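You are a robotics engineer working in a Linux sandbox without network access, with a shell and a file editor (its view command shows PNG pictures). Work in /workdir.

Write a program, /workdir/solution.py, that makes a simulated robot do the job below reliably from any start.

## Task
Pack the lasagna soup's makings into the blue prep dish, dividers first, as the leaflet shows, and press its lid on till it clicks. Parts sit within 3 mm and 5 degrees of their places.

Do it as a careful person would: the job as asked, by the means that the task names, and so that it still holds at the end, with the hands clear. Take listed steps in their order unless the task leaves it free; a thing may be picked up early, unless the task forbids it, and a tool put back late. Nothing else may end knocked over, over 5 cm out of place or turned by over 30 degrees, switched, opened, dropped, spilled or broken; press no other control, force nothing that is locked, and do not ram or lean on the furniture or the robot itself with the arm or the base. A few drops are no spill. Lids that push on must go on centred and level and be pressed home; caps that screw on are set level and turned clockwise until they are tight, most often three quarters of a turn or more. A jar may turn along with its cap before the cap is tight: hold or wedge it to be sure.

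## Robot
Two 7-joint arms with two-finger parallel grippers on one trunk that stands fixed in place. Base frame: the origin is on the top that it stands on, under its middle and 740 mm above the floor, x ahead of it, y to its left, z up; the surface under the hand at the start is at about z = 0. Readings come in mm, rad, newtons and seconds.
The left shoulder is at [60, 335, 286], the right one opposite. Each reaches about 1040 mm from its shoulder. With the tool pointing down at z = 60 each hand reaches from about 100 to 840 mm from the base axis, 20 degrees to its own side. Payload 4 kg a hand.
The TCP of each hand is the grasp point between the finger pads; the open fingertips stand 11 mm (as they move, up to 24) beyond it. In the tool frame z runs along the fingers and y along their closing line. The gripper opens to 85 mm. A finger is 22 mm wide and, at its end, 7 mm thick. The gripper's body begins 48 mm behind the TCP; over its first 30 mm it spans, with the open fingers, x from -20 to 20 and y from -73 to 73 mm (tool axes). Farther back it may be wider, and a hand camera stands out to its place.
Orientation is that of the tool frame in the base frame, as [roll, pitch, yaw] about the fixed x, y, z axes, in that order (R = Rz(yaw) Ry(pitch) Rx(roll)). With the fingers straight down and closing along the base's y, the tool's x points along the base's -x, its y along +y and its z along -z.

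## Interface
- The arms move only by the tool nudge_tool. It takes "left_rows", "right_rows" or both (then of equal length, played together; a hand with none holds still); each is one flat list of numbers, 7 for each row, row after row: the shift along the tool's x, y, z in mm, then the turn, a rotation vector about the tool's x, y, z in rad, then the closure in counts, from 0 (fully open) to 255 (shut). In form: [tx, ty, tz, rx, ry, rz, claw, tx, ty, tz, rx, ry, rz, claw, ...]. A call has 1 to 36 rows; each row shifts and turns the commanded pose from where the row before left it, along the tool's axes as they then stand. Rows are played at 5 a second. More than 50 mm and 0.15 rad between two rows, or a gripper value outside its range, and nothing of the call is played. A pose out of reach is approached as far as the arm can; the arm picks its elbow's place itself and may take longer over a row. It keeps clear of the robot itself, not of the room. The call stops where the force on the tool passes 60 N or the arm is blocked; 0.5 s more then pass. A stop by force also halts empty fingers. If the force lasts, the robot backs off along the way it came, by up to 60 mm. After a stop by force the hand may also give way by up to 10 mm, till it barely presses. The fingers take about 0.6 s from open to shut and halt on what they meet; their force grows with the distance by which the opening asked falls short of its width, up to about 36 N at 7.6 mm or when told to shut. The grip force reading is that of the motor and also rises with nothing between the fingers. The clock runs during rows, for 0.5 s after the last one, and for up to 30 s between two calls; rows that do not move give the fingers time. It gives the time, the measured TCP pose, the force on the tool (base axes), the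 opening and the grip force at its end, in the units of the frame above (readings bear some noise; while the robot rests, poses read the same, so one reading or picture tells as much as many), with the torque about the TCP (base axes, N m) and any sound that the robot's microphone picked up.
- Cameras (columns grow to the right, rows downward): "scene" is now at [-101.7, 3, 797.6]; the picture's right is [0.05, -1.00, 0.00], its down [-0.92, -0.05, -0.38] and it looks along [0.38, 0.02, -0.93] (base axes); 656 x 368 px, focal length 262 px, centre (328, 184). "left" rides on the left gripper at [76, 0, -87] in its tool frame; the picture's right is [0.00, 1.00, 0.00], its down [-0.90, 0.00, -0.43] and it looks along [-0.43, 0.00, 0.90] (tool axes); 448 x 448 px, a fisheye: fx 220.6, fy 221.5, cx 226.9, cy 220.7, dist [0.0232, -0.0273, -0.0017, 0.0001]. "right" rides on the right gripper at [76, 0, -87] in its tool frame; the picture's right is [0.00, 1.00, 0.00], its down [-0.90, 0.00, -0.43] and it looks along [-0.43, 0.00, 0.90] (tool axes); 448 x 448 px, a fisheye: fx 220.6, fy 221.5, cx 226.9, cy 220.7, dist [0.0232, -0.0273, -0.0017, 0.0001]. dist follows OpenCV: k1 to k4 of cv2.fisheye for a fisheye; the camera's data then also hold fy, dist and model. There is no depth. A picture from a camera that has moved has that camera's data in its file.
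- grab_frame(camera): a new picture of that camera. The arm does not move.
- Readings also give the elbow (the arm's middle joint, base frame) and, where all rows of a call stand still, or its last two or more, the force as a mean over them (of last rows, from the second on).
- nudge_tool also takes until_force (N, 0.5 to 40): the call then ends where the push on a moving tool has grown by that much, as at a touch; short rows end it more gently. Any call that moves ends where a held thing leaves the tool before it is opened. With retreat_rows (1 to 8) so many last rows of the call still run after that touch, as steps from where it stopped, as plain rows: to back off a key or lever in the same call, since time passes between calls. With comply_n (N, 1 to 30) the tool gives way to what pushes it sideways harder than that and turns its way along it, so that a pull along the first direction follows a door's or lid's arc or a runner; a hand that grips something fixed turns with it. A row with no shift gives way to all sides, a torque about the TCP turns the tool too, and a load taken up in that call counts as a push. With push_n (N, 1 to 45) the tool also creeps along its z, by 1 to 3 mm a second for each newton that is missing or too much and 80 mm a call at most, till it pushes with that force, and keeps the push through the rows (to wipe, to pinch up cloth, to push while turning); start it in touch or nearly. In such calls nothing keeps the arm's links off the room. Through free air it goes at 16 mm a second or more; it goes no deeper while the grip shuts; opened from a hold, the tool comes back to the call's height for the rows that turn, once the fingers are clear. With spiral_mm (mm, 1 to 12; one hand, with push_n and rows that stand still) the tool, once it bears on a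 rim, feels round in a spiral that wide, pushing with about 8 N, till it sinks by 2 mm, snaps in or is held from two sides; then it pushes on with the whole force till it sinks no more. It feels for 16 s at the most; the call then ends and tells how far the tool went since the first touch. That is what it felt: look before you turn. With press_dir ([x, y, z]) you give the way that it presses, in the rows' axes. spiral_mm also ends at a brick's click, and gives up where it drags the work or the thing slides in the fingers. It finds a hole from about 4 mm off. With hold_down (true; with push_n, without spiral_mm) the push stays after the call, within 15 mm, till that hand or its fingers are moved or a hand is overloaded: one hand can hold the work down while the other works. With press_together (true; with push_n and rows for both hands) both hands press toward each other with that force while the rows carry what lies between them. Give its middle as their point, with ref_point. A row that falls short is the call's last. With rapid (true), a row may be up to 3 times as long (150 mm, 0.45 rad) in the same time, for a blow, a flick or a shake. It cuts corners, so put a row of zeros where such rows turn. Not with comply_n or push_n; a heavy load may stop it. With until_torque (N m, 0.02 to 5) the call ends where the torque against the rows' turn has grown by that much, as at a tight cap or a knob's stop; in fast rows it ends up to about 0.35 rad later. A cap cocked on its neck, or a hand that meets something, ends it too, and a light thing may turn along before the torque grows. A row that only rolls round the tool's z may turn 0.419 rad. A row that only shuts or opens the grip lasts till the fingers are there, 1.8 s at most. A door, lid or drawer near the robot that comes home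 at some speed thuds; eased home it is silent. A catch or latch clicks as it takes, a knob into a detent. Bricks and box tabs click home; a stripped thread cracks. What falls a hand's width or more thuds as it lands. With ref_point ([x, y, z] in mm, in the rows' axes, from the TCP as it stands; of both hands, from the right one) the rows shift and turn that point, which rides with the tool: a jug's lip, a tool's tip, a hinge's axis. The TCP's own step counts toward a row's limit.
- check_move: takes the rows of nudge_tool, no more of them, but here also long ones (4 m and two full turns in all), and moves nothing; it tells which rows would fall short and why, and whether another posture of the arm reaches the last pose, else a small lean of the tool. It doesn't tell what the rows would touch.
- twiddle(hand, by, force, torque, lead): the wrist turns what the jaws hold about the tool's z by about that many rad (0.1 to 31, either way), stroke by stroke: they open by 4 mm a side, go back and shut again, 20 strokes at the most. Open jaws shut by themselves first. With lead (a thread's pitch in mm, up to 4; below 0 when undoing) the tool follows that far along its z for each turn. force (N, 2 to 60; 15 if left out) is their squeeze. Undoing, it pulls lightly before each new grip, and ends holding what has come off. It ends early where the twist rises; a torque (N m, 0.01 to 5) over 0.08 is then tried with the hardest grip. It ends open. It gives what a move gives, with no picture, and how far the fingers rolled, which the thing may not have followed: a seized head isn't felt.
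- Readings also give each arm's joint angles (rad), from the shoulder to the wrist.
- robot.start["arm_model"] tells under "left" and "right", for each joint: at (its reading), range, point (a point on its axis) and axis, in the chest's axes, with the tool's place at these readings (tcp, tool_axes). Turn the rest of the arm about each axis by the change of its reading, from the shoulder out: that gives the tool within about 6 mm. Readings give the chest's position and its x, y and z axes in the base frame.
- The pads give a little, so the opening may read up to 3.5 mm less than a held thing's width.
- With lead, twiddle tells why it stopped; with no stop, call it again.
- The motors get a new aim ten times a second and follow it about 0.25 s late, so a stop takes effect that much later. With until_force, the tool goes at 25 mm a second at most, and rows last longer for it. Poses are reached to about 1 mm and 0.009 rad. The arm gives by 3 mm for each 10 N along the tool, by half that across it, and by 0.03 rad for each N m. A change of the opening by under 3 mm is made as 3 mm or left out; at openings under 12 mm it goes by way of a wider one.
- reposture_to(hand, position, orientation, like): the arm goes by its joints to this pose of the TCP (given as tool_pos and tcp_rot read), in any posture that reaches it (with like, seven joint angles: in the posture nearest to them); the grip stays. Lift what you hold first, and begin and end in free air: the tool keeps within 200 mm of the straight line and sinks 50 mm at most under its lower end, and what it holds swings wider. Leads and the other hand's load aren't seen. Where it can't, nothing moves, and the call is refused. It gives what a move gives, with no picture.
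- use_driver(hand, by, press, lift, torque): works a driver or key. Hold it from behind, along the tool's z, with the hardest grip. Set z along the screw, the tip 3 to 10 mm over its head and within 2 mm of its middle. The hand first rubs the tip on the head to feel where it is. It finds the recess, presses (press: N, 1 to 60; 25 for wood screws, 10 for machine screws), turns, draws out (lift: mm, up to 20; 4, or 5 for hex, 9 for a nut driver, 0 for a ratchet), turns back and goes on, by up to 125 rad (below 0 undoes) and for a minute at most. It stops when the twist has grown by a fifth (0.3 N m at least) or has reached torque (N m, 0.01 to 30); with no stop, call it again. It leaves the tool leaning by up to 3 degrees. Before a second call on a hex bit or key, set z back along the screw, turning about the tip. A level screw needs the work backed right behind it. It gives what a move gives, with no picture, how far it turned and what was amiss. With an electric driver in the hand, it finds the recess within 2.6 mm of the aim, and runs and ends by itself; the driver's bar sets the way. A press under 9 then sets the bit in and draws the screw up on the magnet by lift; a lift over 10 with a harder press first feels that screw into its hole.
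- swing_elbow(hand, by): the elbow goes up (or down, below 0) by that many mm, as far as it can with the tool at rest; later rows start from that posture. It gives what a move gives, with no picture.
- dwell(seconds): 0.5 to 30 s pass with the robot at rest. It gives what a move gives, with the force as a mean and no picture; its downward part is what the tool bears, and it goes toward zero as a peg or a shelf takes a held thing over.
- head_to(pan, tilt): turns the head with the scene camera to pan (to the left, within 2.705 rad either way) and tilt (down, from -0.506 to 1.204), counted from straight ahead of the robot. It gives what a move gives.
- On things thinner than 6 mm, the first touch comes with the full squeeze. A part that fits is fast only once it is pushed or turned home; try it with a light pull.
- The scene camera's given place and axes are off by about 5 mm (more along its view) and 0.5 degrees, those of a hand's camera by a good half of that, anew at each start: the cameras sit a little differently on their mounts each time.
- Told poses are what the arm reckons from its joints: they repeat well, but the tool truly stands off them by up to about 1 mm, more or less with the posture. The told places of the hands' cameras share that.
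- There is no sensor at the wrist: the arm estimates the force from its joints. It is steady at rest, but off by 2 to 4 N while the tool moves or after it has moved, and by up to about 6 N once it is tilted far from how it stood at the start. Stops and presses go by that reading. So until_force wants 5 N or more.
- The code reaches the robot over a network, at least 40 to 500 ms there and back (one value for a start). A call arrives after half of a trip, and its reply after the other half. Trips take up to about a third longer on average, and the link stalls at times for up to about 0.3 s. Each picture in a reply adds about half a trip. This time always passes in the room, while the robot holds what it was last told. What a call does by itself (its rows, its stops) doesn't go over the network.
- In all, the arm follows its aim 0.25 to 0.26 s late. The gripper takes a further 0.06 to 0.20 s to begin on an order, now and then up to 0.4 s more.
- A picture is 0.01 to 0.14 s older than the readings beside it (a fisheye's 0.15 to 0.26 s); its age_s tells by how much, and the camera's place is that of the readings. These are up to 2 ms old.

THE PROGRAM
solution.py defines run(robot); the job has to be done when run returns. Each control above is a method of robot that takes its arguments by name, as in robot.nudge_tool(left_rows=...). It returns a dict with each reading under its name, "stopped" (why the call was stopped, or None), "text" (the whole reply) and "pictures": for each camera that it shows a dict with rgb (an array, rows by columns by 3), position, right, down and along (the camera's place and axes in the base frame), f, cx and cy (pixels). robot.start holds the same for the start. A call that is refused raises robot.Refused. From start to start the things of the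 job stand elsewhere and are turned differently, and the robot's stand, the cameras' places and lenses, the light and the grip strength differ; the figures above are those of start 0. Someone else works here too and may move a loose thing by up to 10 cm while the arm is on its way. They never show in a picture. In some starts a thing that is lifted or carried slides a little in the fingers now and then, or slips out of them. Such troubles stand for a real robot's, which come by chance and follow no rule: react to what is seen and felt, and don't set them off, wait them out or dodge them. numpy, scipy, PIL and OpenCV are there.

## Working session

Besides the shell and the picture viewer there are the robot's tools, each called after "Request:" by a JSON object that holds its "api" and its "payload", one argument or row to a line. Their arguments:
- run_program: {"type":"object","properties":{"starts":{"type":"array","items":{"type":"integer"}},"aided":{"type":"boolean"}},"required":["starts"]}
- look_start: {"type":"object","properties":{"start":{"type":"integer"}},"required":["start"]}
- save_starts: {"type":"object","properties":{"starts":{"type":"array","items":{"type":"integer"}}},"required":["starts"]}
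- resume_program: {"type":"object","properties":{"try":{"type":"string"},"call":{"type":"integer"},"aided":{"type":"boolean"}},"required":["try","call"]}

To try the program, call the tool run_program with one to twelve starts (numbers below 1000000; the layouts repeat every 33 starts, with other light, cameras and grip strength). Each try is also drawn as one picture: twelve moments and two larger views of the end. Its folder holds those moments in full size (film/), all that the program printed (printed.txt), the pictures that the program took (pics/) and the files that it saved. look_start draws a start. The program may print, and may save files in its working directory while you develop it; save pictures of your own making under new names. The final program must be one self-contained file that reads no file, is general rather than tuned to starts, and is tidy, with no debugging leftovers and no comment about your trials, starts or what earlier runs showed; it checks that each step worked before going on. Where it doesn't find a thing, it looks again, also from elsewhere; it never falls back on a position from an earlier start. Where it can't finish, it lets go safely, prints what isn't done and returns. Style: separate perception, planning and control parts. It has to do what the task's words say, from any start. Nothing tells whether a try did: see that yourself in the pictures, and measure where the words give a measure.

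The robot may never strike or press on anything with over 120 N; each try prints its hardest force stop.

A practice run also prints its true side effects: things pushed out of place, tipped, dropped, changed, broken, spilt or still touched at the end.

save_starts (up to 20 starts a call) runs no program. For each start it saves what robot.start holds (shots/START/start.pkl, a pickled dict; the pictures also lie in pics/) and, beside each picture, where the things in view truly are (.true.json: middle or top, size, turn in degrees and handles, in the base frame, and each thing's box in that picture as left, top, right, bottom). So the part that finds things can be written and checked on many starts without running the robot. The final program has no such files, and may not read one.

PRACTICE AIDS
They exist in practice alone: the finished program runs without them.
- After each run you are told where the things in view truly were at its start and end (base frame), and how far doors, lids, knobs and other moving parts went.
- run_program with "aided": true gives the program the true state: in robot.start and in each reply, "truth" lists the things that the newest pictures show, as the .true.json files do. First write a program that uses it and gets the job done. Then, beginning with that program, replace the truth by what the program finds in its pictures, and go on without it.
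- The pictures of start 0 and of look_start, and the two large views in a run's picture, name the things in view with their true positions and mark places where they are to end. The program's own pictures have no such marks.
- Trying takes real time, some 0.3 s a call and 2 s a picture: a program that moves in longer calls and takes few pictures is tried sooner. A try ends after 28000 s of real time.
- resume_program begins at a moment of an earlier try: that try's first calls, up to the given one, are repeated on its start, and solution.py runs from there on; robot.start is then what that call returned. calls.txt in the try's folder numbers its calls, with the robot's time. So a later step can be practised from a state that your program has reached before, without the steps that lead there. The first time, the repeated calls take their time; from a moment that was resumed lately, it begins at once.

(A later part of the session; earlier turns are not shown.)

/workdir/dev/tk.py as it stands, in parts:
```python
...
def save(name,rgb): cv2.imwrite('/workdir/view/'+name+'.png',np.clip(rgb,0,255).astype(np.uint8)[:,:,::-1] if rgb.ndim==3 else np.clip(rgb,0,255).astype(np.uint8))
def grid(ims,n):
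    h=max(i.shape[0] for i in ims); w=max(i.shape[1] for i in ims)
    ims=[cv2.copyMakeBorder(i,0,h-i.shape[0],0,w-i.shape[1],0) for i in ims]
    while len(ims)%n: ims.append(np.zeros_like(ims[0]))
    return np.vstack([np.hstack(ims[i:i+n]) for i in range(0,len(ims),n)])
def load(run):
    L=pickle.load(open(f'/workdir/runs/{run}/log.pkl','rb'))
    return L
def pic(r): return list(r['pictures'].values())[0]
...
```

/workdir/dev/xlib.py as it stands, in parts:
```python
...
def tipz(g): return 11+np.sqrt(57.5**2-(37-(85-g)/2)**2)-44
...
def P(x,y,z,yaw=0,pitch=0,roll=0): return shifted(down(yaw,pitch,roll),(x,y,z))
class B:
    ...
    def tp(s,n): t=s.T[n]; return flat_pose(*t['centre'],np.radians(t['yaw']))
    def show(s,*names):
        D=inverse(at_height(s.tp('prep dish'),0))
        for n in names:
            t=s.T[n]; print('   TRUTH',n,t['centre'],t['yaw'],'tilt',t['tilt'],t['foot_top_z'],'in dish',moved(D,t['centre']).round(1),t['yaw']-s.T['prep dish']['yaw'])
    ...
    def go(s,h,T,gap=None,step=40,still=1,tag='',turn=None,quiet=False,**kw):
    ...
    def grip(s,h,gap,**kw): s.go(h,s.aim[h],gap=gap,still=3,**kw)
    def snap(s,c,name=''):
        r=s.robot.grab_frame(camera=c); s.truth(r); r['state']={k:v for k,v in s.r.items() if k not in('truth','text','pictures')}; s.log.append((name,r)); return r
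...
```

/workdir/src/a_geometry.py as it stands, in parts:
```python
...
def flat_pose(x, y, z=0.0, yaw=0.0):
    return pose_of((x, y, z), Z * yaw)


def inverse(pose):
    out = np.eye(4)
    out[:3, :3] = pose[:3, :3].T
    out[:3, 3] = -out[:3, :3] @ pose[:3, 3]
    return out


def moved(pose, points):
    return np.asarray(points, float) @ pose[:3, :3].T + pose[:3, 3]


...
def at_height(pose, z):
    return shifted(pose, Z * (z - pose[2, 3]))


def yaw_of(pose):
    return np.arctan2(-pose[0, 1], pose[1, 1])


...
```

View /workdir/start0/pics/000_scene.png

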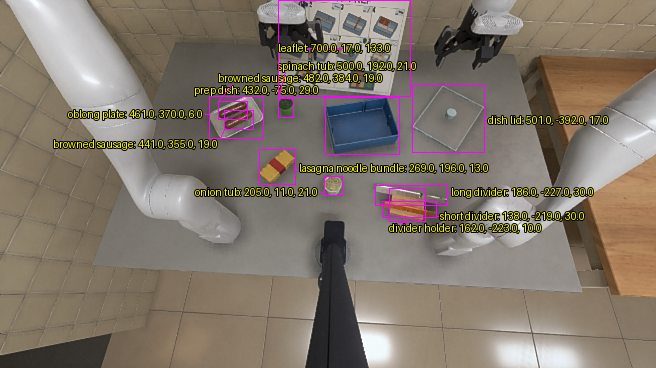

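```bash
cd /workdir; cat dev/fcal.py; cat dev/dishcal.py; ls runs/008_start0 runs/008_start0/pics view; cat shots/0/pics/*scene*.true.json | head -c 5000
```

```text
import sys,pickle
exec(open('../src/a_geometry.py').read()); exec(open('../src/c_camera.py').read())
from tk import load,pic,save,up,grid
np.set_printoptions(precision=3,suppress=True,linewidth=170)
def dark(c): return -np.log(c.mean(-1)+8)
def tip(g): return 11+np.sqrt(57.5**2-(37-(85-g)/2)**2)-44
class F:
    def __init__(s,g=85.1):
        h=g/2; t=tip(g); s.lines=[]
        for sg in (1,-1):
            for a,b in (((11,h+1.2,t-34),(11,h+1.2,t-3)),((11,h+7.5,t-12),(11,h+7.5,t-34)),((9,h,t),(-8,h,t)),((-11,h,t-4),(-11,h,t-33)),((11,h+6.5,t-37.5),(11,h+2.5,t-37.5))):
                a=np.array(a)*[1,sg,1]; b=np.array(b)*[1,sg,1]
                s.lines.append((a,b) if sg>0 else (b,a))
        P=[resample(np.array(l),1.0,False) for l in s.lines]
        s.pts=np.vstack([p[0] for p in P]); s.d=np.vstack([p[1] for p in P]); s.id=np.concatenate([[i]*len(p[0]) for i,p in enumerate(P)])
    def edges(s,view,pose,reach,blockers):
        return find_edges(view,pose,s.pts,s.d,dark,0.12,reach),1.
mount0=np.eye(4); a=0.445; mount0[:3,:3]=np.column_stack([[0,1,0],[-np.cos(a),0,-np.sin(a)],[-np.sin(a),0,np.cos(a)]]); mount0[:3,3]=[76.4,0,-87.5]
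f0=F()
def cal(p):
    v=View('x',p); v.told=mount0
    f=fit_outlines([(v,f0,lambda p:(np.eye(4),pose_of(p[:3],p[3:])),())],np.zeros(6),[2,2,2,.003,.003,.003],(14,10,6,3,2,2))
    return v,f
if __name__=='__main__':
    out=[];A=[];RES=[]
    for s in range(33):
        d=pickle.load(open(f'../shots/{s}/start.pkl','rb'))
        for h in ('left','right'):
            v,f=cal(d['pictures'][h]); A.append([*f.params,f.support[0]])
            v.mount=pose_of(f.params[:3],f.params[3:]); e,_=f0.edges(v,np.eye(4),2,())
            m=((v.project(e.points)-e.found)*e.normals).sum(1); m[e.weights==0]=np.nan; RES.append(m)
            if s<2:
                im=up(255*(v.rgb/255)**.6,8).clip(0,255).astype(np.uint8).copy()
                for a,b,w in zip(v.project(e.points),e.found,e.weights):
                    cv2.circle(im,tuple(np.int32((a+.5)*8-.5)),2,(255,0,0),-1)
                    if w>0: cv2.circle(im,tuple(np.int32((b+.5)*8-.5)),2,(0,255,0),-1)
                out.append(im[240*8:335*8,105*8:165*8])
    A=np.array(A); print(A[:10]); print(A[::2].mean(0),A[1::2].mean(0),A.std(0),f.spread); RES=np.array(RES)
    for i in range(10): print(i,np.nanmedian(RES[:,f0.id==i],0).round(1))
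    save('a',grid(out,4))
    L=load('006_start0')
    for n,r in L[:16]: v,f=cal(pic(r)); print(n,f.params,f.support)
    print(pickle.load(open('cal006.pkl','rb')))
import sys
exec(open('../src/a_geometry.py').read()); exec(open('../src/c_camera.py').read())
from tk import load,pic,save,up,grid
from scipy.optimize import least_squares
def blue(c): return (c[...,2]-c[...,0])/(c[...,2]+c[...,0]+20)
def dish_pts(hx=110,hy=80,rc=6,rr=2.5,H=58,inset=0):
    P=[ring_points(hx-inset,hy-inset,rc,0)]
    for a in np.linspace(0,np.pi/2,6):
        d=rr*(1-np.cos(a)); P.append(ring_points(hx-d,hy-d,max(rc-d,.5),H-rr+rr*np.sin(a)))
    return np.vstack(P)
L=load('006_start0')
grip=[Solid(box_points((-12,12),(s*41,s*57),(-30,13))) for s in (1,-1)]+[Solid(box_points((-20,20),(-75,75),(-120,-24)))]
mount0=np.eye(4); a=0.445; mount0[:3,:3]=np.column_stack([[0,1,0],[-np.cos(a),0,-np.sin(a)],[-np.sin(a),0,np.cos(a)]]); mount0[:3,3]=[76,0,-87]
V=[]
for n,r in L[:10]:
    v=View('right',pic(r)); T=v.told@inverse(mount0); v.blockers=[g.at(T) for g in grip]; V.append(v)
def place(p): return flat_pose(p[0],p[1],0,p[2]),pose_of(p[3:6],p[6:9])
class D:
    def __init__(s,**k): s.P=dish_pts(**k)
    def edges(s,view,pose,reach,blockers):
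        eye=moved(inverse(pose),view.eye); pts,d=resample(silhouette(s.P,eye),3)
        ok=view.sees(moved(pose,pts),4)&(pts[:,2]>50)
        return find_edges(view,pose,pts[ok],d[ok],blue,0.05,reach),ok.mean()
p0=[432,-75,np.radians(-76),0,0,0,0,0,0]; pr=[10,10,.1,3,3,3,.01,.01,.01]
np.set_printoptions(precision=3,suppress=True,linewidth=150)
for k in (dict(),dict(rr=1.5),dict(rr=3.5),dict(rr=2,rc=8),dict(rr=2,rc=4),dict(rr=2.5,hx=109.7,hy=79.7),dict(rr=2.5,hx=110.3,hy=80.3)):
    d=D(**k); f=fit_outlines([(v,d,place,()) for v in V],p0,pr,(14,8,5,3,2,2))
    rs=[]
    for v in V:
        e,_=d.edges(v,place(f.params)[0],2,()); m=((v.project(moved(place(f.params)[0],e.points))-e.found)*e.normals).sum(1)[e.weights>0]; rs.append((np.median(m),1.48*np.median(abs(m))))
    print(k,f.params,np.degrees(f.params[2]),np.array(rs).mean(0))
d=D(); f=fit_outlines([(v,d,place,()) for v in V],p0,pr,(14,8,5,3,2,2)); print(f)
for v in V:
    M=place(f.params)[1]
    g=fit_outlines([(v,d,lambda p:(flat_pose(p[0],p[1],p[3],p[2]),M),())],[*f.params[:3],0],[10,10,.1,5],(3,2,2)); print(g.params-[*f.params[:3],0],g.spread,g.support,v.eye)
import pickle; pickle.dump(f.params,open('cal006.pkl','wb'))
out=[]
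for i in (0,7):
    v=V[i]; pose=place(f.params)[0]; v.mount=place(f.params)[1]
    e,_=d.edges(v,pose,3,()); im=up(255*(v.rgb/255)**.7,4).clip(0,255).astype(np.uint8).copy()
    for a,b,w in zip(v.project(moved(pose,e.points)),e.found,e.weights):
        cv2.circle(im,tuple(np.int32((a+.5)*4-.5)),1,(255,0,0),-1)
        if w>0: cv2.circle(im,tuple(np.int32((b+.5)*4-.5)),1,(0,255,0),-1)
    out.append(im[300:1300,400:1450])
save('a',grid(out,2))
runs/008_start0:
calls.txt
film
film.png
log.pkl
pics
printed.txt
solution.py
trace.pkl

runs/008_start0/pics:
000_left.json
000_left.png
000_right.json
000_right.png
000_scene.json
000_scene.png
004_left.json
004_left.png
006_left.json
006_left.png
012_left.json
012_left.png
015_left.json
015_left.png
021_left.json
021_left.png
023_left.json
023_left.png
029_left.json
029_left.png
032_left.json
032_left.png
039_left.json
039_left.png
043_left.json
043_left.png
045_left.json
045_left.png
049_left.json
049_left.png
066_left.json
066_left.png
069_left.json
069_left.png
072_left.json
072_left.png
074_left.json
074_left.png
078_left.json
078_left.png
095_left.json
095_left.png

view:
a.png
b.png
c.png
scenes0.png
scenes1.png
scenes2.png
{"time_s": 0.0, "things": [{"name": "prep dish", "centre": [432.0, -75.0, 29.0], "size": [220.0, 160.0, 58.0], "yaw": -76.0, "tilt": 0, "foot_top_z": [0.0, 58.0], "box": [325, 97, 399, 154]}, {"name": "long divider", "centre": [186.0, -227.0, 30.0], "size": [209.0, 4.0, 48.0], "yaw": -100.0, "tilt": 0, "foot_top_z": [6.0, 54.0], "box": [375, 185, 447, 205]}, {"name": "short divider", "centre": [138.0, -219.0, 30.0], "size": [149.0, 4.0, 48.0], "yaw": -100.0, "tilt": 0, "foot_top_z": [6.0, 54.0], "box": [382, 201, 436, 217]}, {"name": "browned sausage", "centre": [441.0, 355.0, 19.0], "size": [109.0, 29.0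, 28.0], "yaw": -52.0, "tilt": 0, "foot_top_z": [5.0, 33.0], "box": [224, 110, 253, 129]}, {"name": "browned sausage", "centre": [482.0, 384.0, 19.0], "size": [109.0, 29.0, 28.0], "yaw": -57.0, "tilt": 0, "foot_top_z": [5.0, 33.0], "box": [218, 101, 247, 119]}, {"name": "lasagna noodle bundle", "centre": [269.0, 196.0, 13.0], "size": [114.0, 50.0, 26.0], "yaw": -39.0, "tilt": 0, "foot_top_z": [0.0, 26.0], "box": [259, 149, 295, 184]}, {"name": "onion tub", "centre": [205.0, 11.0, 21.0], "size": [55.0, 55.0, 42.0], "yaw": 68.0, "tilt": 0, "foot_top_z": [0.0, 42.0], "box": [324, 176, 342, 195]}, {"name": "spinach tub", "centre": [500.0, 192.0, 21.0], "size": [55.0, 55.0, 42.0], "yaw": 180.0, "tilt": 0, "foot_top_z": [0.0, 42.0], "box": [278, 98, 293, 117]}, {"name": "dish lid", "centre": [501.0, -392.0, 17.0], "size": [229.0, 169.0, 33.0], "yaw": -34.0, "tilt": 0, "foot_top_z": [0.0, 33.0], "box": [412, 85, 484, 152]}, {"name": "leaflet", "centre": [700.0, 17.0, 133.0], "size": [420.0, 193.0, 265.0], "yaw": -94.0, "tilt": 0, "foot_top_z": [0.0, 265.0], "box": [278, 0, 410, 96]}, {"name": "oblong plate", "centre": [461.0, 370.0, 6.0], "size": [170.0, 130.0, 12.0], "yaw": -55.0, "tilt": 0, "foot_top_z": [0.0, 12.0], "box": [209, 96, 263, 138]}, {"name": "divider holder", "centre": [162.0, -223.0, 10.0], "size": [100.0, 84.0, 20.0], "yaw": -100.0, "tilt": 0, "foot_top_z": [0.0, 20.0], "box": [389, 188, 425, 221]}]}
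```

```bash
cd /workdir/dev; cat > /tmp/v.py <<'E'
import sys; sys.path.insert(0,'/workdir/dev')
from tk import *
L=load('008_start0')
print([n for n,r in L])
save('a',grid([pic(r)['rgb'] for n,r in L[6:18]],4))
L=load('006_start0')
save('b',grid([pic(L[i][1])['rgb'] for i in (11,13,15,17,20,24,28,30,32,34,36,41)],4))
E
python3 /tmp/v.py; cat ../runs/008_start0/printed.txt | tail -70 | cut -c1-200
```

```text
['dish', 'dish', 'dish', 'dish', 'dish', 'dish', 'dish', 'dish', 'over long', 'gripped', 'lifted', 'above dish', 'long in', 'over short', 'gripped', 'lifted', 'above dish', 'short in']
 l [ 185.9 -226.6   52.9] err [-0.1  0.4 -1.1] [-2  1  0] F [-0.9, -0.4, 0.4] gap 24.9 0.0  
grip l [ 186.  -226.6   53.1] err [ 0.   0.4 -0.9] [-3  0  0] F [-0.7, -0.6, 0.8] gap 4.0 31.8  
lift l [ 186.2 -226.3  129.4] err [ 0.2  0.7 -0.6] [3 0 0] F [-0.5, 0.0, -1.0] gap 4.0 31.5  
   TRUTH long divider [186.0, -226.0, 106.0] -100.0 tilt 0 [81.0, 131.0] in dish [  87.  -275.2  106. ] -24.0
   TRUTH divider holder [162.0, -223.0, 10.0] -100.0 tilt 0 [0.0, 20.0] in dish [  78.3 -297.8   10. ] -24.0
 l [432.7 -73.9 129.8] err [ 0.7  1.1 -0.2] [0 1 0] F [-2.7, -1.7, -0.8] gap 4.0 32.3  
 l [431.8 -74.7 111.5] err [-0.2  0.3 -0.5] [ 0  1 -2] F [-1.2, 0.7, -1.8] gap 4.0 32.5  
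   TRUTH long divider [432.0, -75.0, 88.0] -76.0 tilt 0 [64.0, 113.0] in dish [ 0.  0. 88.] 0.0
in l [432.1 -74.9 101.4] err [ 0.1  0.1 -0.6] [ 0  1 -2] F [-1.3, 0.0, -0.9] gap 4.0 31.8  
   TRUTH long divider [432.0, -76.0, 78.0] -76.0 tilt 0 [54.0, 103.0] in dish [ 1.  -0.2 78. ] 0.0
in l [432.  -74.6  97.6] err [ 0.   0.4 -0.4] [ 0  1 -2] F [-1.6, -0.4, 0.4] gap 4.0 32.1  
   TRUTH long divider [432.0, -75.0, 75.0] -76.0 tilt 0 [50.0, 99.0] in dish [ 0.  0. 75.] 0.0
in l [432.3 -74.9  93.3] err [ 0.3  0.1 -0.7] [ 0  1 -2] F [-2.2, -1.7, 0.7] gap 4.0 31.7  
   TRUTH long divider [432.0, -75.0, 70.0] -76.0 tilt 0 [46.0, 94.0] in dish [ 0.  0. 70.] 0.0
in l [432.6 -74.9  89.4] err [ 0.6  0.1 -0.6] [ 0  1 -2] F [-1.8, -0.5, 0.6] gap 4.0 31.7  
   TRUTH long divider [432.0, -75.0, 66.0] -76.0 tilt 0 [42.0, 90.0] in dish [ 0.  0. 66.] 0.0
in l [432.5 -75.1  79.9] err [ 0.5 -0.1 -0.1] [ 0  1 -2] F [-0.6, 1.3, 0.7] gap 4.0 32.0  
   TRUTH long divider [432.0, -75.0, 57.0] -76.0 tilt 0 [33.0, 81.0] in dish [ 0.  0. 57.] 0.0
in l [432.5 -75.   69.7] err [ 0.5  0.  -0.3] [ 0  1 -2] F [-0.3, 0.4, 0.5] gap 4.0 31.9  
   TRUTH long divider [432.0, -75.0, 46.0] -76.0 tilt 0 [22.0, 71.0] in dish [ 0.  0. 46.] 0.0
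in l [432.7 -74.9  60. ] err [0.7 0.1 0. ] [ 0  1 -2] F [0.8, -0.8, -0.1] gap 4.0 31.8  
   TRUTH long divider [432.0, -75.0, 37.0] -76.0 tilt 0 [13.0, 61.0] in dish [ 0.  0. 37.] 0.0
in l [432.8 -74.9  55.6] err [ 0.8  0.1 -0.4] [ 0  1 -2] F [-1.1, -0.9, -0.4] gap 4.0 32.2  
   TRUTH long divider [432.0, -75.0, 33.0] -76.0 tilt 0 [8.0, 57.0] in dish [ 0.  0. 33.] 0.0
in l [432.6 -75.2  53.5] err [ 0.6 -0.2 -0.5] [ 0  1 -2] F [-1.4, -0.9, 0.0] gap 4.0 32.0  
   TRUTH long divider [432.0, -75.0, 30.0] -76.0 tilt 0 [6.0, 55.0] in dish [ 0.  0. 30.] 0.0
in l [432.7 -75.2  53.1] err [ 0.7 -0.2  1.1] [ 0  1 -2] F [-1.9, 0.3, 3.8] gap 4.0 32.0  
   TRUTH long divider [433.0, -75.0, 30.0] -76.0 tilt 0 [6.0, 54.0] in dish [ 0.2  1.  30. ] 0.0
in l [432.6 -75.2  53.1] err [ 0.6 -0.2  3.1] [ 0 -2 -2] F [-1.3, 0.2, 6.5] gap 4.0 31.9  
   TRUTH long divider [432.0, -75.0, 30.0] -76.0 tilt 0 [6.0, 54.0] in dish [ 0.  0. 30.] 0.0
 l [432.5 -75.2  53.1] err [ 0.5 -0.2  3.1] [ 0  1 -2] F [-1.9, 0.1, 0.8] gap 23.9 0.1  
 l [432.3 -74.8 130.1] err [0.3 0.2 0.1] [-2  0 -2] F [-0.2, -0.8, -0.9] gap 23.9 0.0  
   TRUTH long divider [432.0, -75.0, 30.0] -76.0 tilt 0 [6.0, 54.0] in dish [ 0.  0. 30.] 0.0
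   TRUTH prep dish [432.0, -75.0, 29.0] -76.0 tilt 0 [0.0, 58.0] in dish [ 0.  0. 29.] 0.0
 l [ 154.8 -226.   119.8] err [20.3 12.7 -0.2] [ 0 -4 28] F [-0.6, -1.4, -0.3] gap 23.9 0.1  {'left hand out of reach, approached as far as the arm can': 'row 9 (row 9: the arm would meet the other ar
 l [ 154.  -226.6  119.1] err [19.5 12.1 65.1] [ 0 -4 28] F [0.0, -0.4, 0.7] gap 23.9 0.2  {'left hand out of reach, approached as far as the arm can': 'row 1 (row 1: the arm would meet the other arm;
grip l [ 154.1 -226.6  119.3] err [0.1 0.  0.2] [0 0 0] F [0.2, -0.4, 0.5] gap 0.0 29.1  
lift l [ 154.1 -226.6  119.3] err [ 19.6  12.1 -10.7] [ 0 -4 28] F [0.2, -0.4, 0.4] gap 0.0 29.0  {'left hand out of reach, approached as far as the arm can': 'row 1 (row 1: the arm would meet the oth
   TRUTH short divider [138.0, -219.0, 30.0] -100.0 tilt 0 [6.0, 54.0] in dish [  68.6 -320.1   30. ] -24.0
   TRUTH divider holder [162.0, -223.0, 10.0] -100.0 tilt 0 [0.0, 20.0] in dish [  78.3 -297.8   10. ] -24.0
 l [ 420.9 -108.9  128.7] err [ 1.   0.  -1.3] [ 0  0 -2] F [-1.7, 1.6, 0.8] gap 0.0 29.0  
 l [ 420.1 -109.1  111.1] err [ 0.2 -0.2 -0.9] [ 0  0 -2] F [-0.6, 0.2, -1.2] gap 0.0 28.4  
   TRUTH short divider [138.0, -219.0, 30.0] -100.0 tilt 0 [6.0, 54.0] in dish [  68.6 -320.1   30. ] -24.0
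in l [ 420.3 -109.8  101.4] err [ 0.4 -0.9 -0.6] [ 0  0 -2] F [-1.7, -0.5, -0.3] gap 0.0 29.3  
   TRUTH short divider [138.0, -219.0, 30.0] -100.0 tilt 0 [6.0, 54.0] in dish [  68.6 -320.1   30. ] -24.0
in l [ 420.5 -109.7   97.8] err [ 0.6 -0.8 -0.2] [0 0 0] F [-0.5, -0.3, 0.0] gap 0.0 28.9  
   TRUTH short divider [138.0, -219.0, 30.0] -100.0 tilt 0 [6.0, 54.0] in dish [  68.6 -320.1   30. ] -24.0
in l [ 420.5 -109.3   93.2] err [ 0.6 -0.4 -0.8] [ 0  0 -2] F [-0.5, -0.2, -0.3] gap 0.0 28.7  
   TRUTH short divider [138.0, -219.0, 30.0] -100.0 tilt 0 [6.0, 54.0] in dish [  68.6 -320.1   30. ] -24.0
in l [ 420.7 -109.8   89.2] err [ 0.8 -0.9 -0.8] [ 0  0 -2] F [1.0, -0.3, 0.3] gap 0.0 28.7  
   TRUTH short divider [138.0, -219.0, 30.0] -100.0 tilt 0 [6.0, 54.0] in dish [  68.6 -320.1   30. ] -24.0
in l [ 419.9 -109.    79.6] err [ 0.  -0.1 -0.4] [ 0  0 -2] F [-0.3, 0.0, 1.5] gap 0.0 28.6  
   TRUTH short divider [138.0, -219.0, 30.0] -100.0 tilt 0 [6.0, 54.0] in dish [  68.6 -320.1   30. ] -24.0
in l [ 420.1 -109.4   69.6] err [ 0.2 -0.5 -0.4] [ 0  0 -2] F [-0.9, 0.7, 1.4] gap 0.0 28.7  
   TRUTH short divider [138.0, -219.0, 30.0] -100.0 tilt 0 [6.0, 54.0] in dish [  68.6 -320.1   30. ] -24.0
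in l [ 420.5 -109.5   59.8] err [ 0.6 -0.6 -0.2] [ 0  0 -2] F [-1.1, -1.0, 0.9] gap 0.0 29.2  
   TRUTH short divider [138.0, -219.0, 30.0] -100.0 tilt 0 [6.0, 54.0] in dish [  68.6 -320.1   30. ] -24.0
in l [ 420.1 -109.5   55.9] err [ 0.2 -0.6 -0.1] [ 0  0 -2] F [-0.9, -1.3, 1.4] gap 0.0 28.9  
   TRUTH short divider [138.0, -219.0, 30.0] -100.0 tilt 0 [6.0, 54.0] in dish [  68.6 -320.1   30. ] -24.0
in l [ 420.2 -109.5   53.7] err [ 0.3 -0.6 -0.3] [ 0  0 -2] F [-0.5, -1.8, 0.5] gap 0.0 29.0  
   TRUTH short divider [138.0, -219.0, 30.0] -100.0 tilt 0 [6.0, 54.0] in dish [  68.6 -320.1   30. ] -24.0
in l [ 420.1 -109.6   51.9] err [ 0.2 -0.7 -0.1] [ 0  0 -2] F [-0.9, -1.4, 0.7] gap 0.0 28.5  
   TRUTH short divider [138.0, -219.0, 30.0] -100.0 tilt 0 [6.0, 54.0] in dish [  68.6 -320.1   30. ] -24.0
in l [ 420.1 -109.4   49.5] err [ 0.2 -0.5 -0.5] [ 0  0 -2] F [-1.0, -1.3, 0.7] gap 0.0 28.7  
   TRUTH short divider [138.0, -219.0, 30.0] -100.0 tilt 0 [6.0, 54.0] in dish [  68.6 -320.1   30. ] -24.0
 l [ 420.2 -109.5   49.6] err [ 0.3 -0.6 -0.4] [ 0  0 -2] F [-1.0, -1.3, 0.5] gap 23.9 0.0  
 l [ 420.3 -109.1  130.4] err [ 0.4 -0.2  0.4] [-1 -2  0] F [-0.5, 0.4, -1.6] gap 23.9 0.1  
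   TRUTH long divider [432.0, -75.0, 30.0] -76.0 tilt 0 [6.0, 54.0] in dish [ 0.  0. 30.] 0.0
   TRUTH short divider [138.0, -219.0, 30.0] -100.0 tilt 0 [6.0, 54.0] in dish [  68.6 -320.1   30. ] -24.0
   TRUTH prep dish [432.0, -75.0, 29.0] -76.0 tilt 0 [0.0, 58.0] in dish [ 0.  0. 29.] 0.0
```

View /workdir/view/a.png

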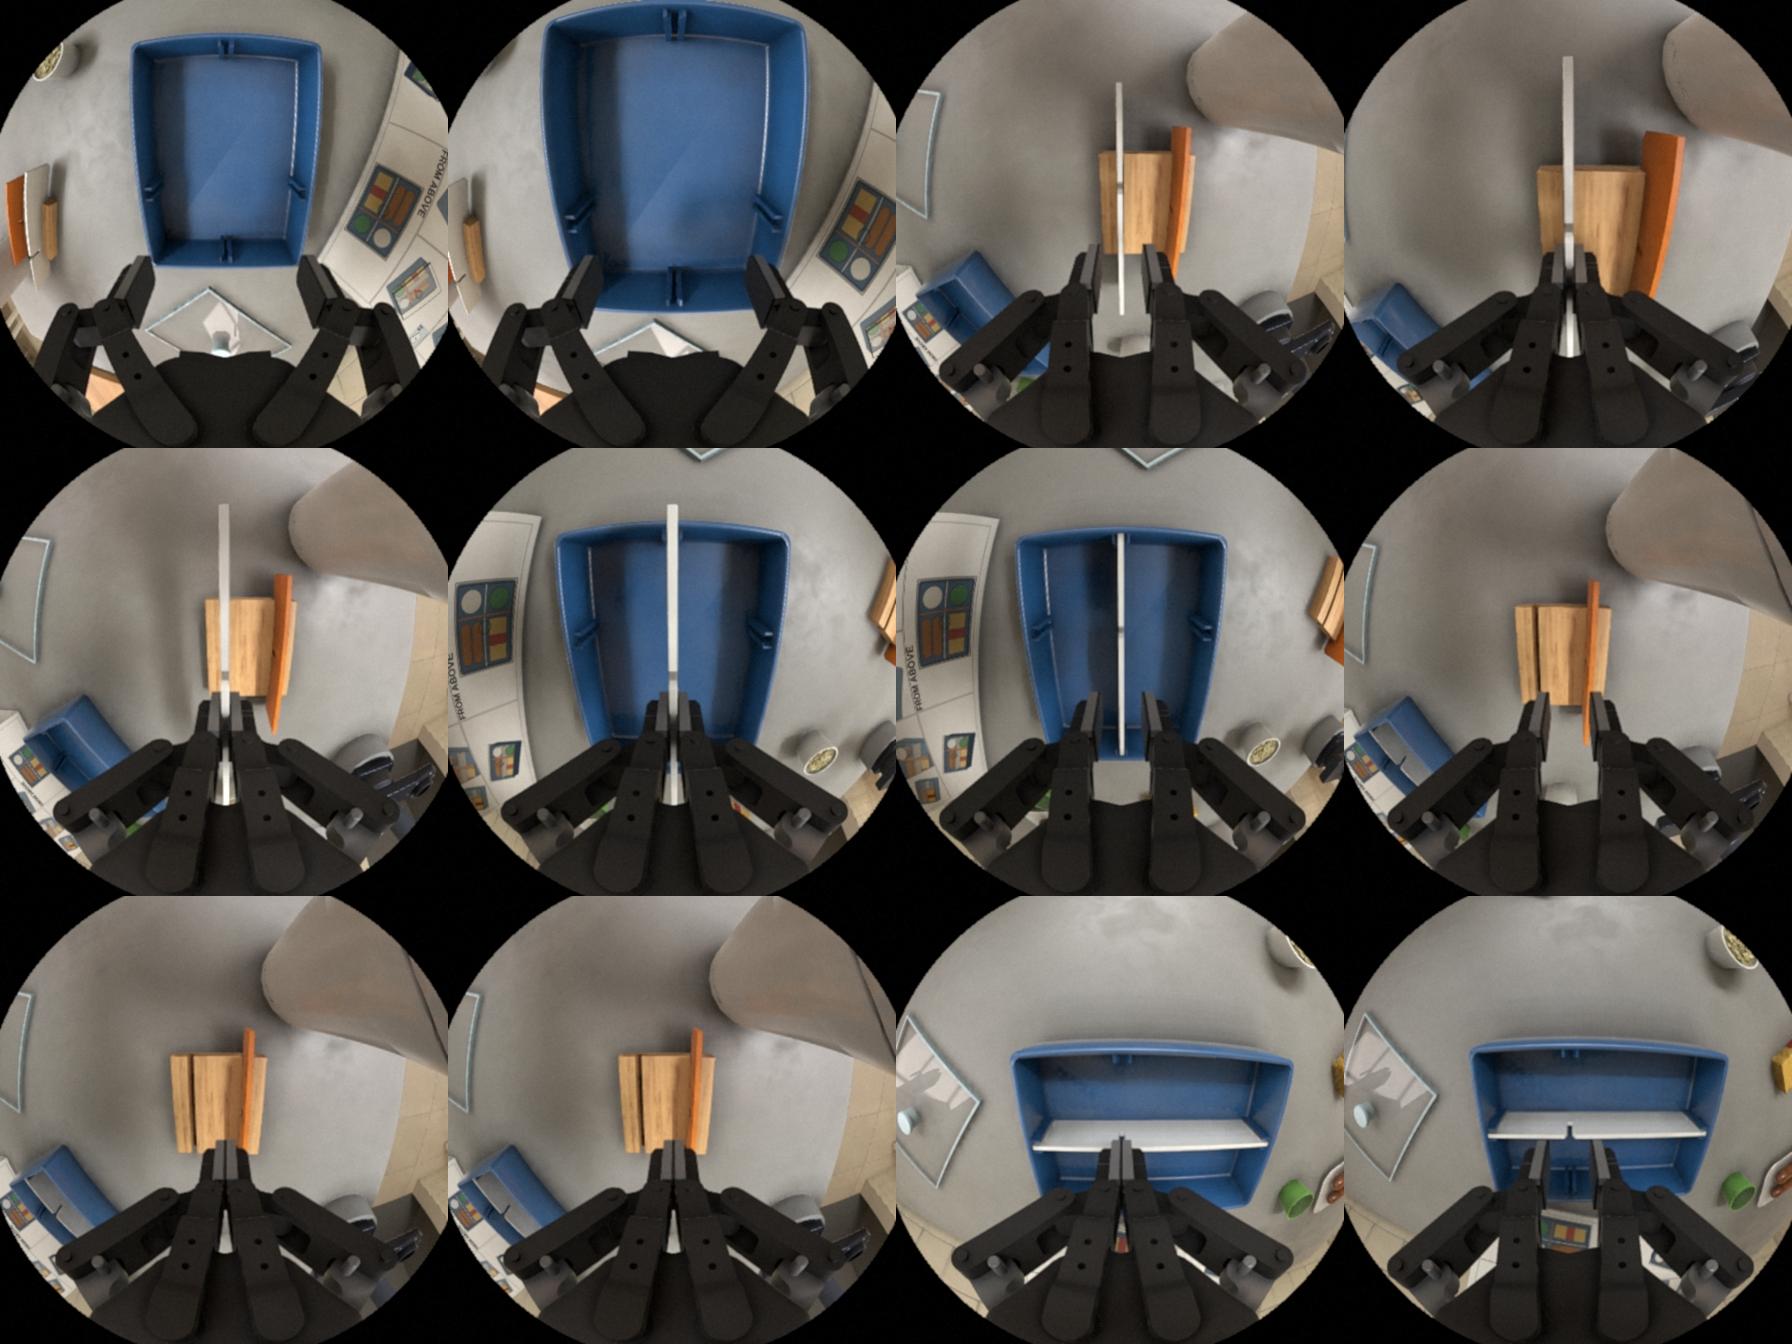

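View /workdir/view/b.png

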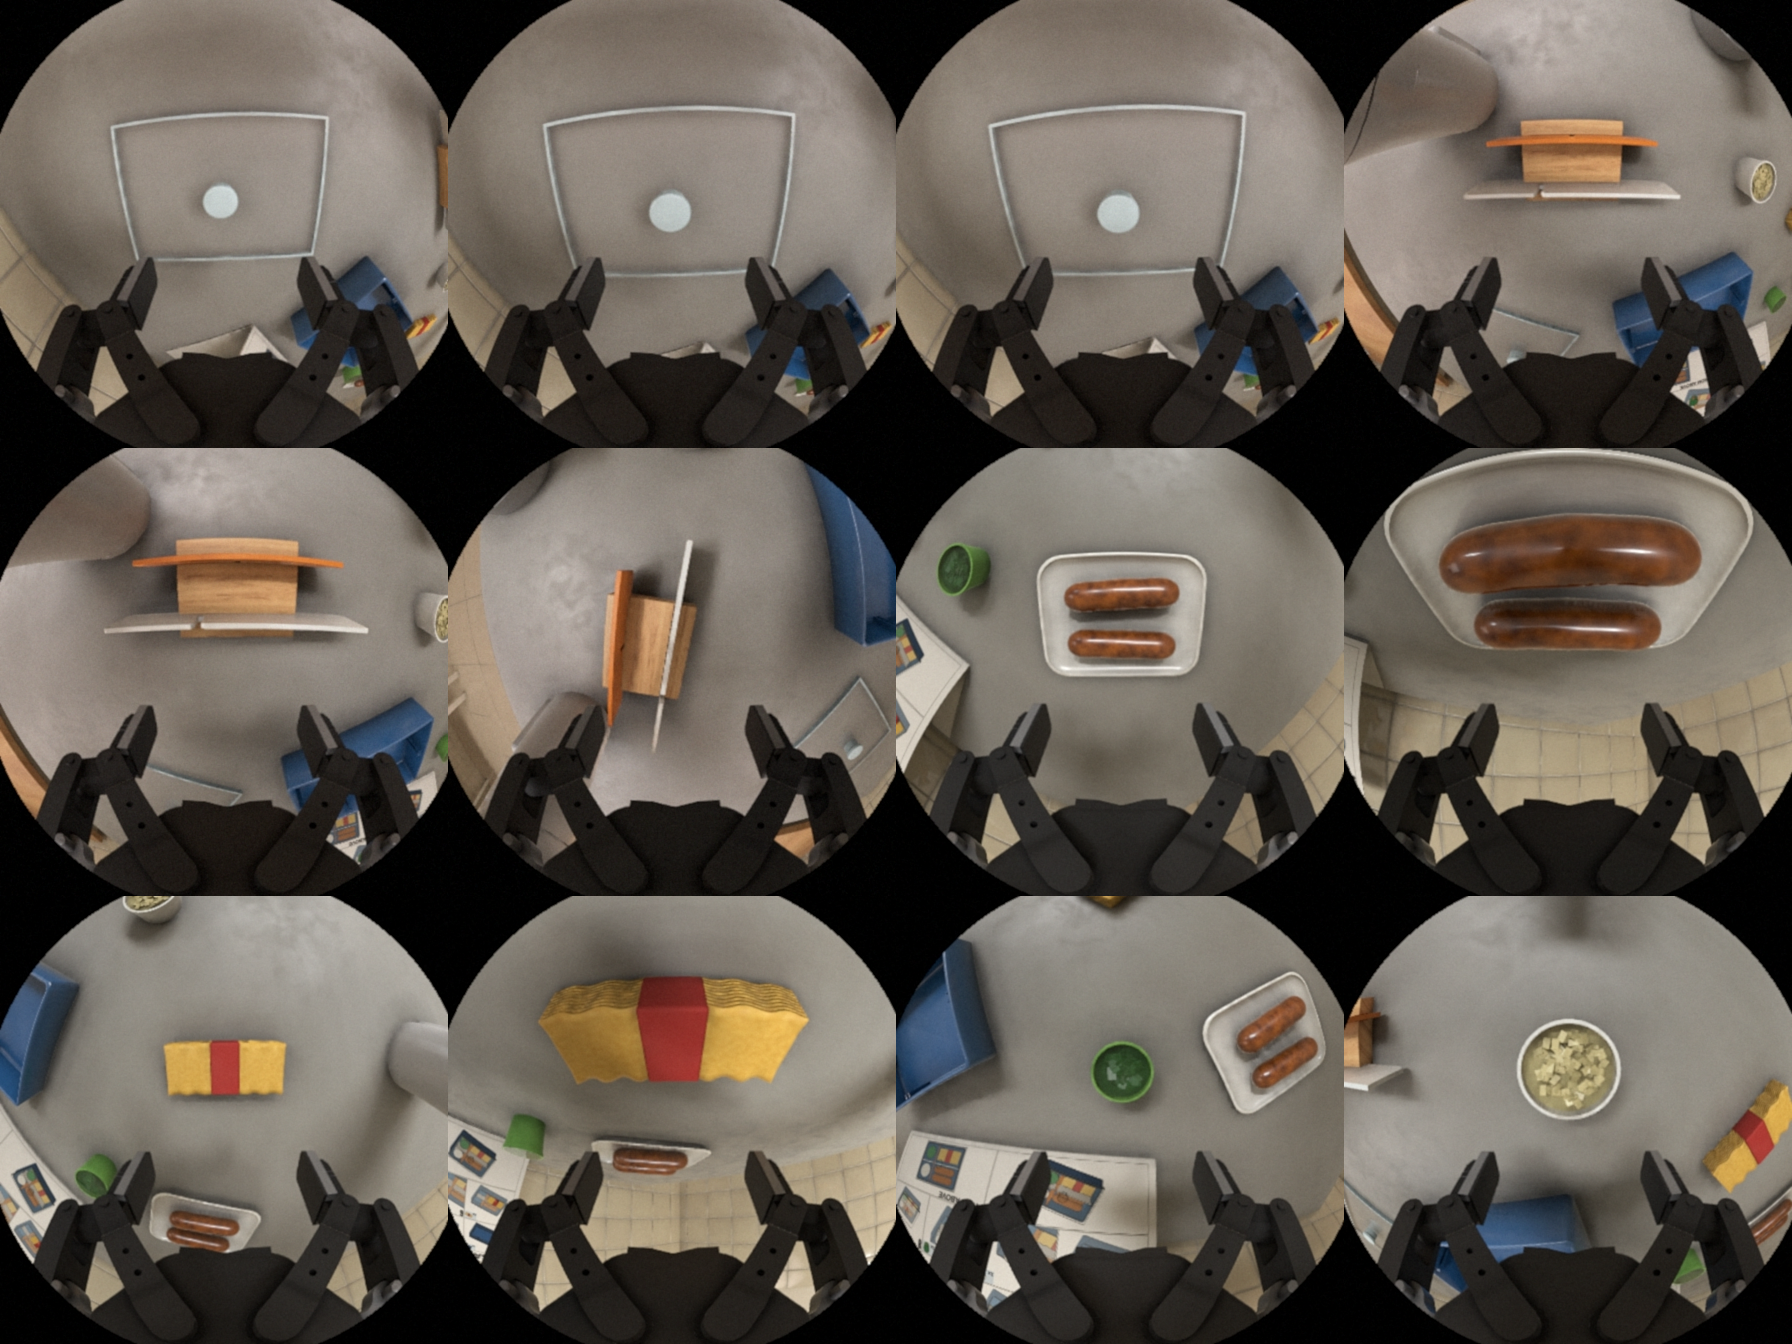

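```bash
cd /workdir; cat > dev/lay.py <<'E'
import json,glob,pickle
def truth(s):
    T={}
    for f in sorted(glob.glob(f'/workdir/shots/{s}/pics/*.true.json'),key=lambda f:'scene' not in f):
        for t in json.load(open(f))['things']:
            n=t['name']
            if n=='browned sausage':
                if n in T and T[n]['centre']!=t['centre']: n+='2'
            T.setdefault(n,t)
    return T
if __name__=='__main__':
  for s in range(33):
    T=truth(s)
    print(s,' '.join(f"{k}({T[n]['centre'][0]:.0f},{T[n]['centre'][1]:.0f},{T[n]['yaw']:.0f})" if n in T else k+'?' for k,n in (('D','prep dish'),('H','long divider'),('h','short divider'),('P','oblong plate'),('N','lasagna noodle bundle'),('O','onion tub'),('S','spinach tub'),('L','dish lid'),('F','leaflet'))))
E
python3 dev/lay.py; head -c 1500 runs/008_start0/calls.txt
```

```text
0 D(432,-75,-76) H(186,-227,-100) h(138,-219,-100) P(461,370,-55) N(269,196,-39) O(205,11,68) S(500,192,180) L(501,-392,-34) F(700,17,-94)
1 D(302,-6,147) H(220,-315,-56) h(180,-342,-56) P(472,295,-108) N(194,181,-165) O(287,313,-45) S(495,105,161) L(387,-335,90) F(680,-62,-91)
2 D(332,134,3) H(231,-149,-80) h(183,-157,-80) P(492,461,-90) N(250,444,-48) O(362,325,37) S(480,278,145) L(557,-257,-167) F(671,100,-81)
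3 D(398,46,-84) H(192,-186,-120) h(150,-162,-120) P(494,370,-82) N(310,255,180) O(168,342,55) S(246,-8,153) L(469,-362,-172) F(673,30,-82)
4 D(306,160,178) H(246,-202,-105) h(199,-189,-105) P(348,450,-110) N(81,462,47) O(80,217,79) S(194,321,-73) L(415,-222,-102) F(657,73,-91)
5 D(408,-68,-76) H(176,-206,-77) h(129,-217,-77) P(490,273,-86) N(227,308,-138) O(232,-16,80) S(105,141,56) L(382,-376,115) F(679,-98,-80)
6 D(405,32,103) H(228,-247,-120) h(187,-223,-120) P(537,385,-113) N(342,293,49) O(518,209,-107) S(233,65,-143) L(428,-380,77) F(673,47,-88)
7 D(372,-66,-75) H(294,-331,-101) h(247,-322,-101) P(363,213,-77) N(164,-57,103) O(137,141,94) S(189,60,23) L(485,-435,18) F(703,-23,-90)
8 D(334,-17,108) H(196,-303,-80) h(149,-312,-80) P(463,285,-106) N(180,289,115) O(154,85,-17) S(285,206,-144) L(418,-444,-175) F(615,-83,-83)
9 D(271,12,-100) H(257,-256,-56) h(218,-283,-56) P(459,299,-99) N(304,469,-141) O(189,337,178) S(486,60,-29) L(555,-292,-65) F(679,79,-90)
10 D(522,2,169) H(269,168,-171) h(262,215,-171) P? N(763,225,-52) O(625,177,-36) S(504,160,-142) L(232,-15,-103) F(663,-291,179)
11 D(189,-36,78) H(203,-306,-100) h(155,-298,-100) P(387,364,-114) N(146,143,-176) O(240,297,104) S(291,195,164) L(369,-348,98) F(627,-49,-92)
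12 D(147,74,-87) H(251,-328,-117) h(209,-306,-117) P(459,343,-124) N(147,428,163) O(382,76,-4) S(245,259,109) L(481,-363,9) F(614,2,-93)
13 D(325,-51,-67) H(228,-318,-126) h(190,-290,-126) P(504,298,-57) N(276,267,-177) O(369,137,-160) S(502,137,-78) L(410,-369,-97) F(668,-67,-91)
14 D(410,166,-87) H(291,-213,-102) h(244,-203,-102) P(469,467,-120) N(200,402,-2) O(234,19,128) S(190,264,180) L(574,-287,117) F(632,81,-89)
15 D(357,25,-78) H(171,-109,-121) h(130,-84,-121) P(393,337,-104) N(178,408,148) O(234,202,123) S(195,107,52) L(442,-287,-88) F(625,142,-94)
16 D(300,157,166) H(171,-115,-91) h(123,-115,-91) P(431,432,-70) N(-1,169,84) O(120,175,153) S(283,316,-52) L(299,-184,89) F(603,92,-89)
17 D(359,192,-176) H(302,-218,-113) h(257,-200,-113) P(491,425,-88) N(302,375,-144) O(299,0,-166) S(162,296,-77) L(613,-193,169) F(693,153,-93)
18 D(439,-88,99) H(297,-260,-83) h(250,-265,-83) P(477,287,-88) N(222,131,20) O(325,293,159) S(464,127,-74) L(510,-450,169) F(671,54,-90)
19 D(371,-88,-80) H(197,-329,-89) h(149,-330,-89) P(499,281,-81) N(185,-71,-70) O(406,433,122) S(416,98,-5) L(401,-410,36) F(655,-41,-89)
20 D(452,-131,98) H(287,-319,-90) h(239,-319,-90) P(461,225,-100) N(225,190,-56) O(446,55,38) S(272,-161,-54) L(545,-490,14) F(688,-11,-86)
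21 D(321,-100,45) H(349,-407,-97) h(301,-401,-97) P(492,256,-85) N(311,346,-85) O(114,156,-79) S(313,103,-144) L(501,-499,93) F(645,-93,-91)
22 D(411,115,-93) H(166,-160,-97) h(118,-154,-97) P(452,429,-101) N(216,503,-23) O(277,207,-8) S(175,374,-110) L(338,-174,104) F(660,68,-85)
23 D(429,1,85) H(181,-183,-73) h(135,-197,-73) P(408,255,-79) N(204,475,94) O(257,8,-159) S(163,233,130) L(431,-320,-177) F(671,41,-94)
24 D(252,-55,-118) H(286,-328,-67) h(242,-347,-67) P(467,281,-90) N(454,33,175) O(177,194,165) S(477,134,-128) L(580,-386,-27) F(658,-3,-92)
25 D(380,-22,-85) H(263,-407,-122) h(222,-382,-122) P(511,240,-86) N(228,176,101) O(229,-144,-118) S(178,-44,-112) L(444,-461,88) F(697,-161,-88)
26 D(366,200,-174) H(180,-179,-113) h(136,-161,-113) P(395,446,-81) N(110,446,-161) O(242,348,-146) S(275,21,113) L(470,-269,-21) F(647,127,-88)
27 D(298,-17,-79) H(253,-317,-113) h(209,-298,-113) P(340,373,-93) N(320,198,-98) O(189,351,-126) S(101,21,-133) L(436,-400,-4) F(636,3,-85)
28 D(215,143,23) H(224,-199,-121) h(183,-174,-121) P(408,400,-106) N(226,444,82) O(416,236,-12) S(278,-51,86) L(491,-337,-127) F(711,45,-89)
29 D(288,120,151) H(197,-169,-123) h(157,-143,-123) P(503,412,-72) N(237,328,155) O(477,-103,-144) S(490,135,-106) L(488,-335,107) F(688,43,-83)
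30 D(406,115,-17) H(229,-197,-82) h(181,-204,-82) P(423,400,-111) N(208,291,-3) O(191,186,-94) S(181,38,59) L(407,-333,-3) F(697,92,-89)
31 D(350,-93,139) H(241,-359,-123) h(200,-333,-123) P(548,227,-73) N(172,309,-122) O(194,127,-99) S(344,212,-164) L(525,-531,112) F(606,-117,-90)
32 D(327,-44,168) H(258,-347,-100) h(210,-339,-100) P(420,270,-108) N(224,195,-5) O(90,232,-142) S(147,117,-168) L(476,-355,-173) F(674,-17,-82)
1 3.0 s nudge_tool
2 5.5 s nudge_tool
3 5.8 s grab_frame
4 7.5 s nudge_tool
5 7.7 s grab_frame
6 9.0 s nudge_tool
7 10.1 s nudge_tool
8 11.5 s nudge_tool
9 15.1 s nudge_tool
10 15.3 s grab_frame
11 17.0 s nudge_tool
12 17.4 s grab_frame
13 18.6 s nudge_tool
14 19.8 s nudge_tool
15 21.1 s nudge_tool
16 24.6 s nudge_tool
17 24.9 s grab_frame
18 26.6 s nudge_tool
19 26.8 s grab_frame
20 28.1 s nudge_tool
21 29.2 s nudge_tool
22 30.6 s nudge_tool
23 34.1 s nudge_tool
24 34.4 s grab_frame
25 36.1 s nudge_tool
26 36.3 s grab_frame
27 37.6 s nudge_tool
28 38.8 s nudge_tool
29 40.1 s nudge_tool
30 45.6 s nudge_tool
31 48.2 s nudge_tool
32 48.4 s grab_frame
33 50.3 s nudge_tool
34 52.2 s nudge_tool
35 52.5 s grab_frame
36 54.8 s nudge_tool
37 55.0 s grab_frame
38 57.7 s nudge_tool
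39 59.1 s nudge_tool
40 59.3 s grab_frame
41 61.2 s nudge_tool
42 62.6 s nudge_tool
43 63.9 s nudge_tool
44 65.2 s nudge_tool
45 67.0 s nudge_tool
46 68.7 s nudge_tool
47 70.5 s nudge_tool
48 71.8 s nudge_tool
49 73.2 s nudge_tool
50 74.5 s nudge_tool
51 75.9 s nudge_tool
52 78.3 s nudge_tool
53 79.6 s nudge_tool
54 79.9 s grab_frame
55 82.7 s nudge_tool
56 82.9 s grab_frame
57 84.0 s nudge_tool
58 85.9 s nudge_tool
59 86.2 s grab_frame
60 87.2 s nudge_tool
61 87.5 s grab_frame
62 90.4 s nudge_tool
63 91.7 s nudge_tool
64 92.0 s grab_frame
65 93.8 s nudge_tool
66 95.2 s nudge_tool
67 96.5 s nudge_tool
68 97.9 s nudge_tool
69 99.7 s nudge_tool
70 101.4 s nudge_tool
71 103.2 s nudge_tool
72 104.5 s nudge_tool
```

```bash
cd /workdir; cat >> dev/xlib.py <<'E'
WIN={'left':(-0.6,5.4),'right':(-5.4,0.6)}
def yawin(h,T):
    lo=WIN[h][0]; return (yaw_of(T)-lo)%(2*np.pi)+lo
def fly(b,h,T,**kw):
    d=yawin(h,T)-yawin(h,b.aim[h]); b.go(h,T,turn=np.sign(d) if abs(d)>2 else None,**kw)
E
cat > dev/x2.py <<'E'
def run(robot):
    b=B(robot); h='left'
    b.go('right',P(450,-620,300,-0.3))
    D=at_height(b.tp('prep dish'),0)
    for name,off,tgt in (('long divider',0,D),('short divider',20,D@flat_pose(30,0,0,-np.pi/2))):
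        G=at_height(b.tp(name),0)@P(off,0,0,np.pi)
        fly(b,h,at_height(G,130),gap=24); b.snap(h,'over')
        b.go(h,at_height(G,54),step=20); b.grip(h,0,tag='grip')
        b.go(h,at_height(G,130),step=15,tag='lift'); b.show(name)
        G=tgt@P(off,0,0,np.pi)
        fly(b,h,at_height(G,130)); b.go(h,at_height(G,112),still=2); b.snap(h,'above dish'); b.show(name)
        for z in (98,80,60,52):
            b.go(h,at_height(G,z),step=4,still=2,tag='in',until_force=15); b.show(name)
            if b.r['stopped']: break
        b.grip(h,24); b.go(h,at_height(G,130)); b.snap(h,'in'); b.show('long divider','short divider','prep dish')
    fly(b,h,D@P(-38,38.5,130,np.pi))
    print('PROBE')
    for g in (58,55,52,49,46,43,40,35,30):
        b.go(h,D@P(-38,38.5,62+tipz(g),np.pi),gap=g,still=3,quiet=True)
        b.go(h,D@P(-38,38.5,8+tipz(g),np.pi),step=2,until_force=6,quiet=True)
        print(g,b.r['left_finger_gap'],'tip z',round(b.r['left_tool_pos'][2]-tipz(g),1),moved(inverse(D),b.r['left_tool_pos']),b.r['left_contact_force'],b.r['stopped']); b.show('prep dish')
        b.go(h,D@P(-38,38.5,62+tipz(g),np.pi),quiet=True)
    b.save()
E
cat > dev/mk.sh <<'E'
#!/bin/bash
cd /workdir; cat src/a_geometry.py src/c_camera.py dev/xlib.py dev/$1.py > solution.py
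E
chmod +x dev/mk.sh; dev/mk.sh x2
```

```text
(no output)
```

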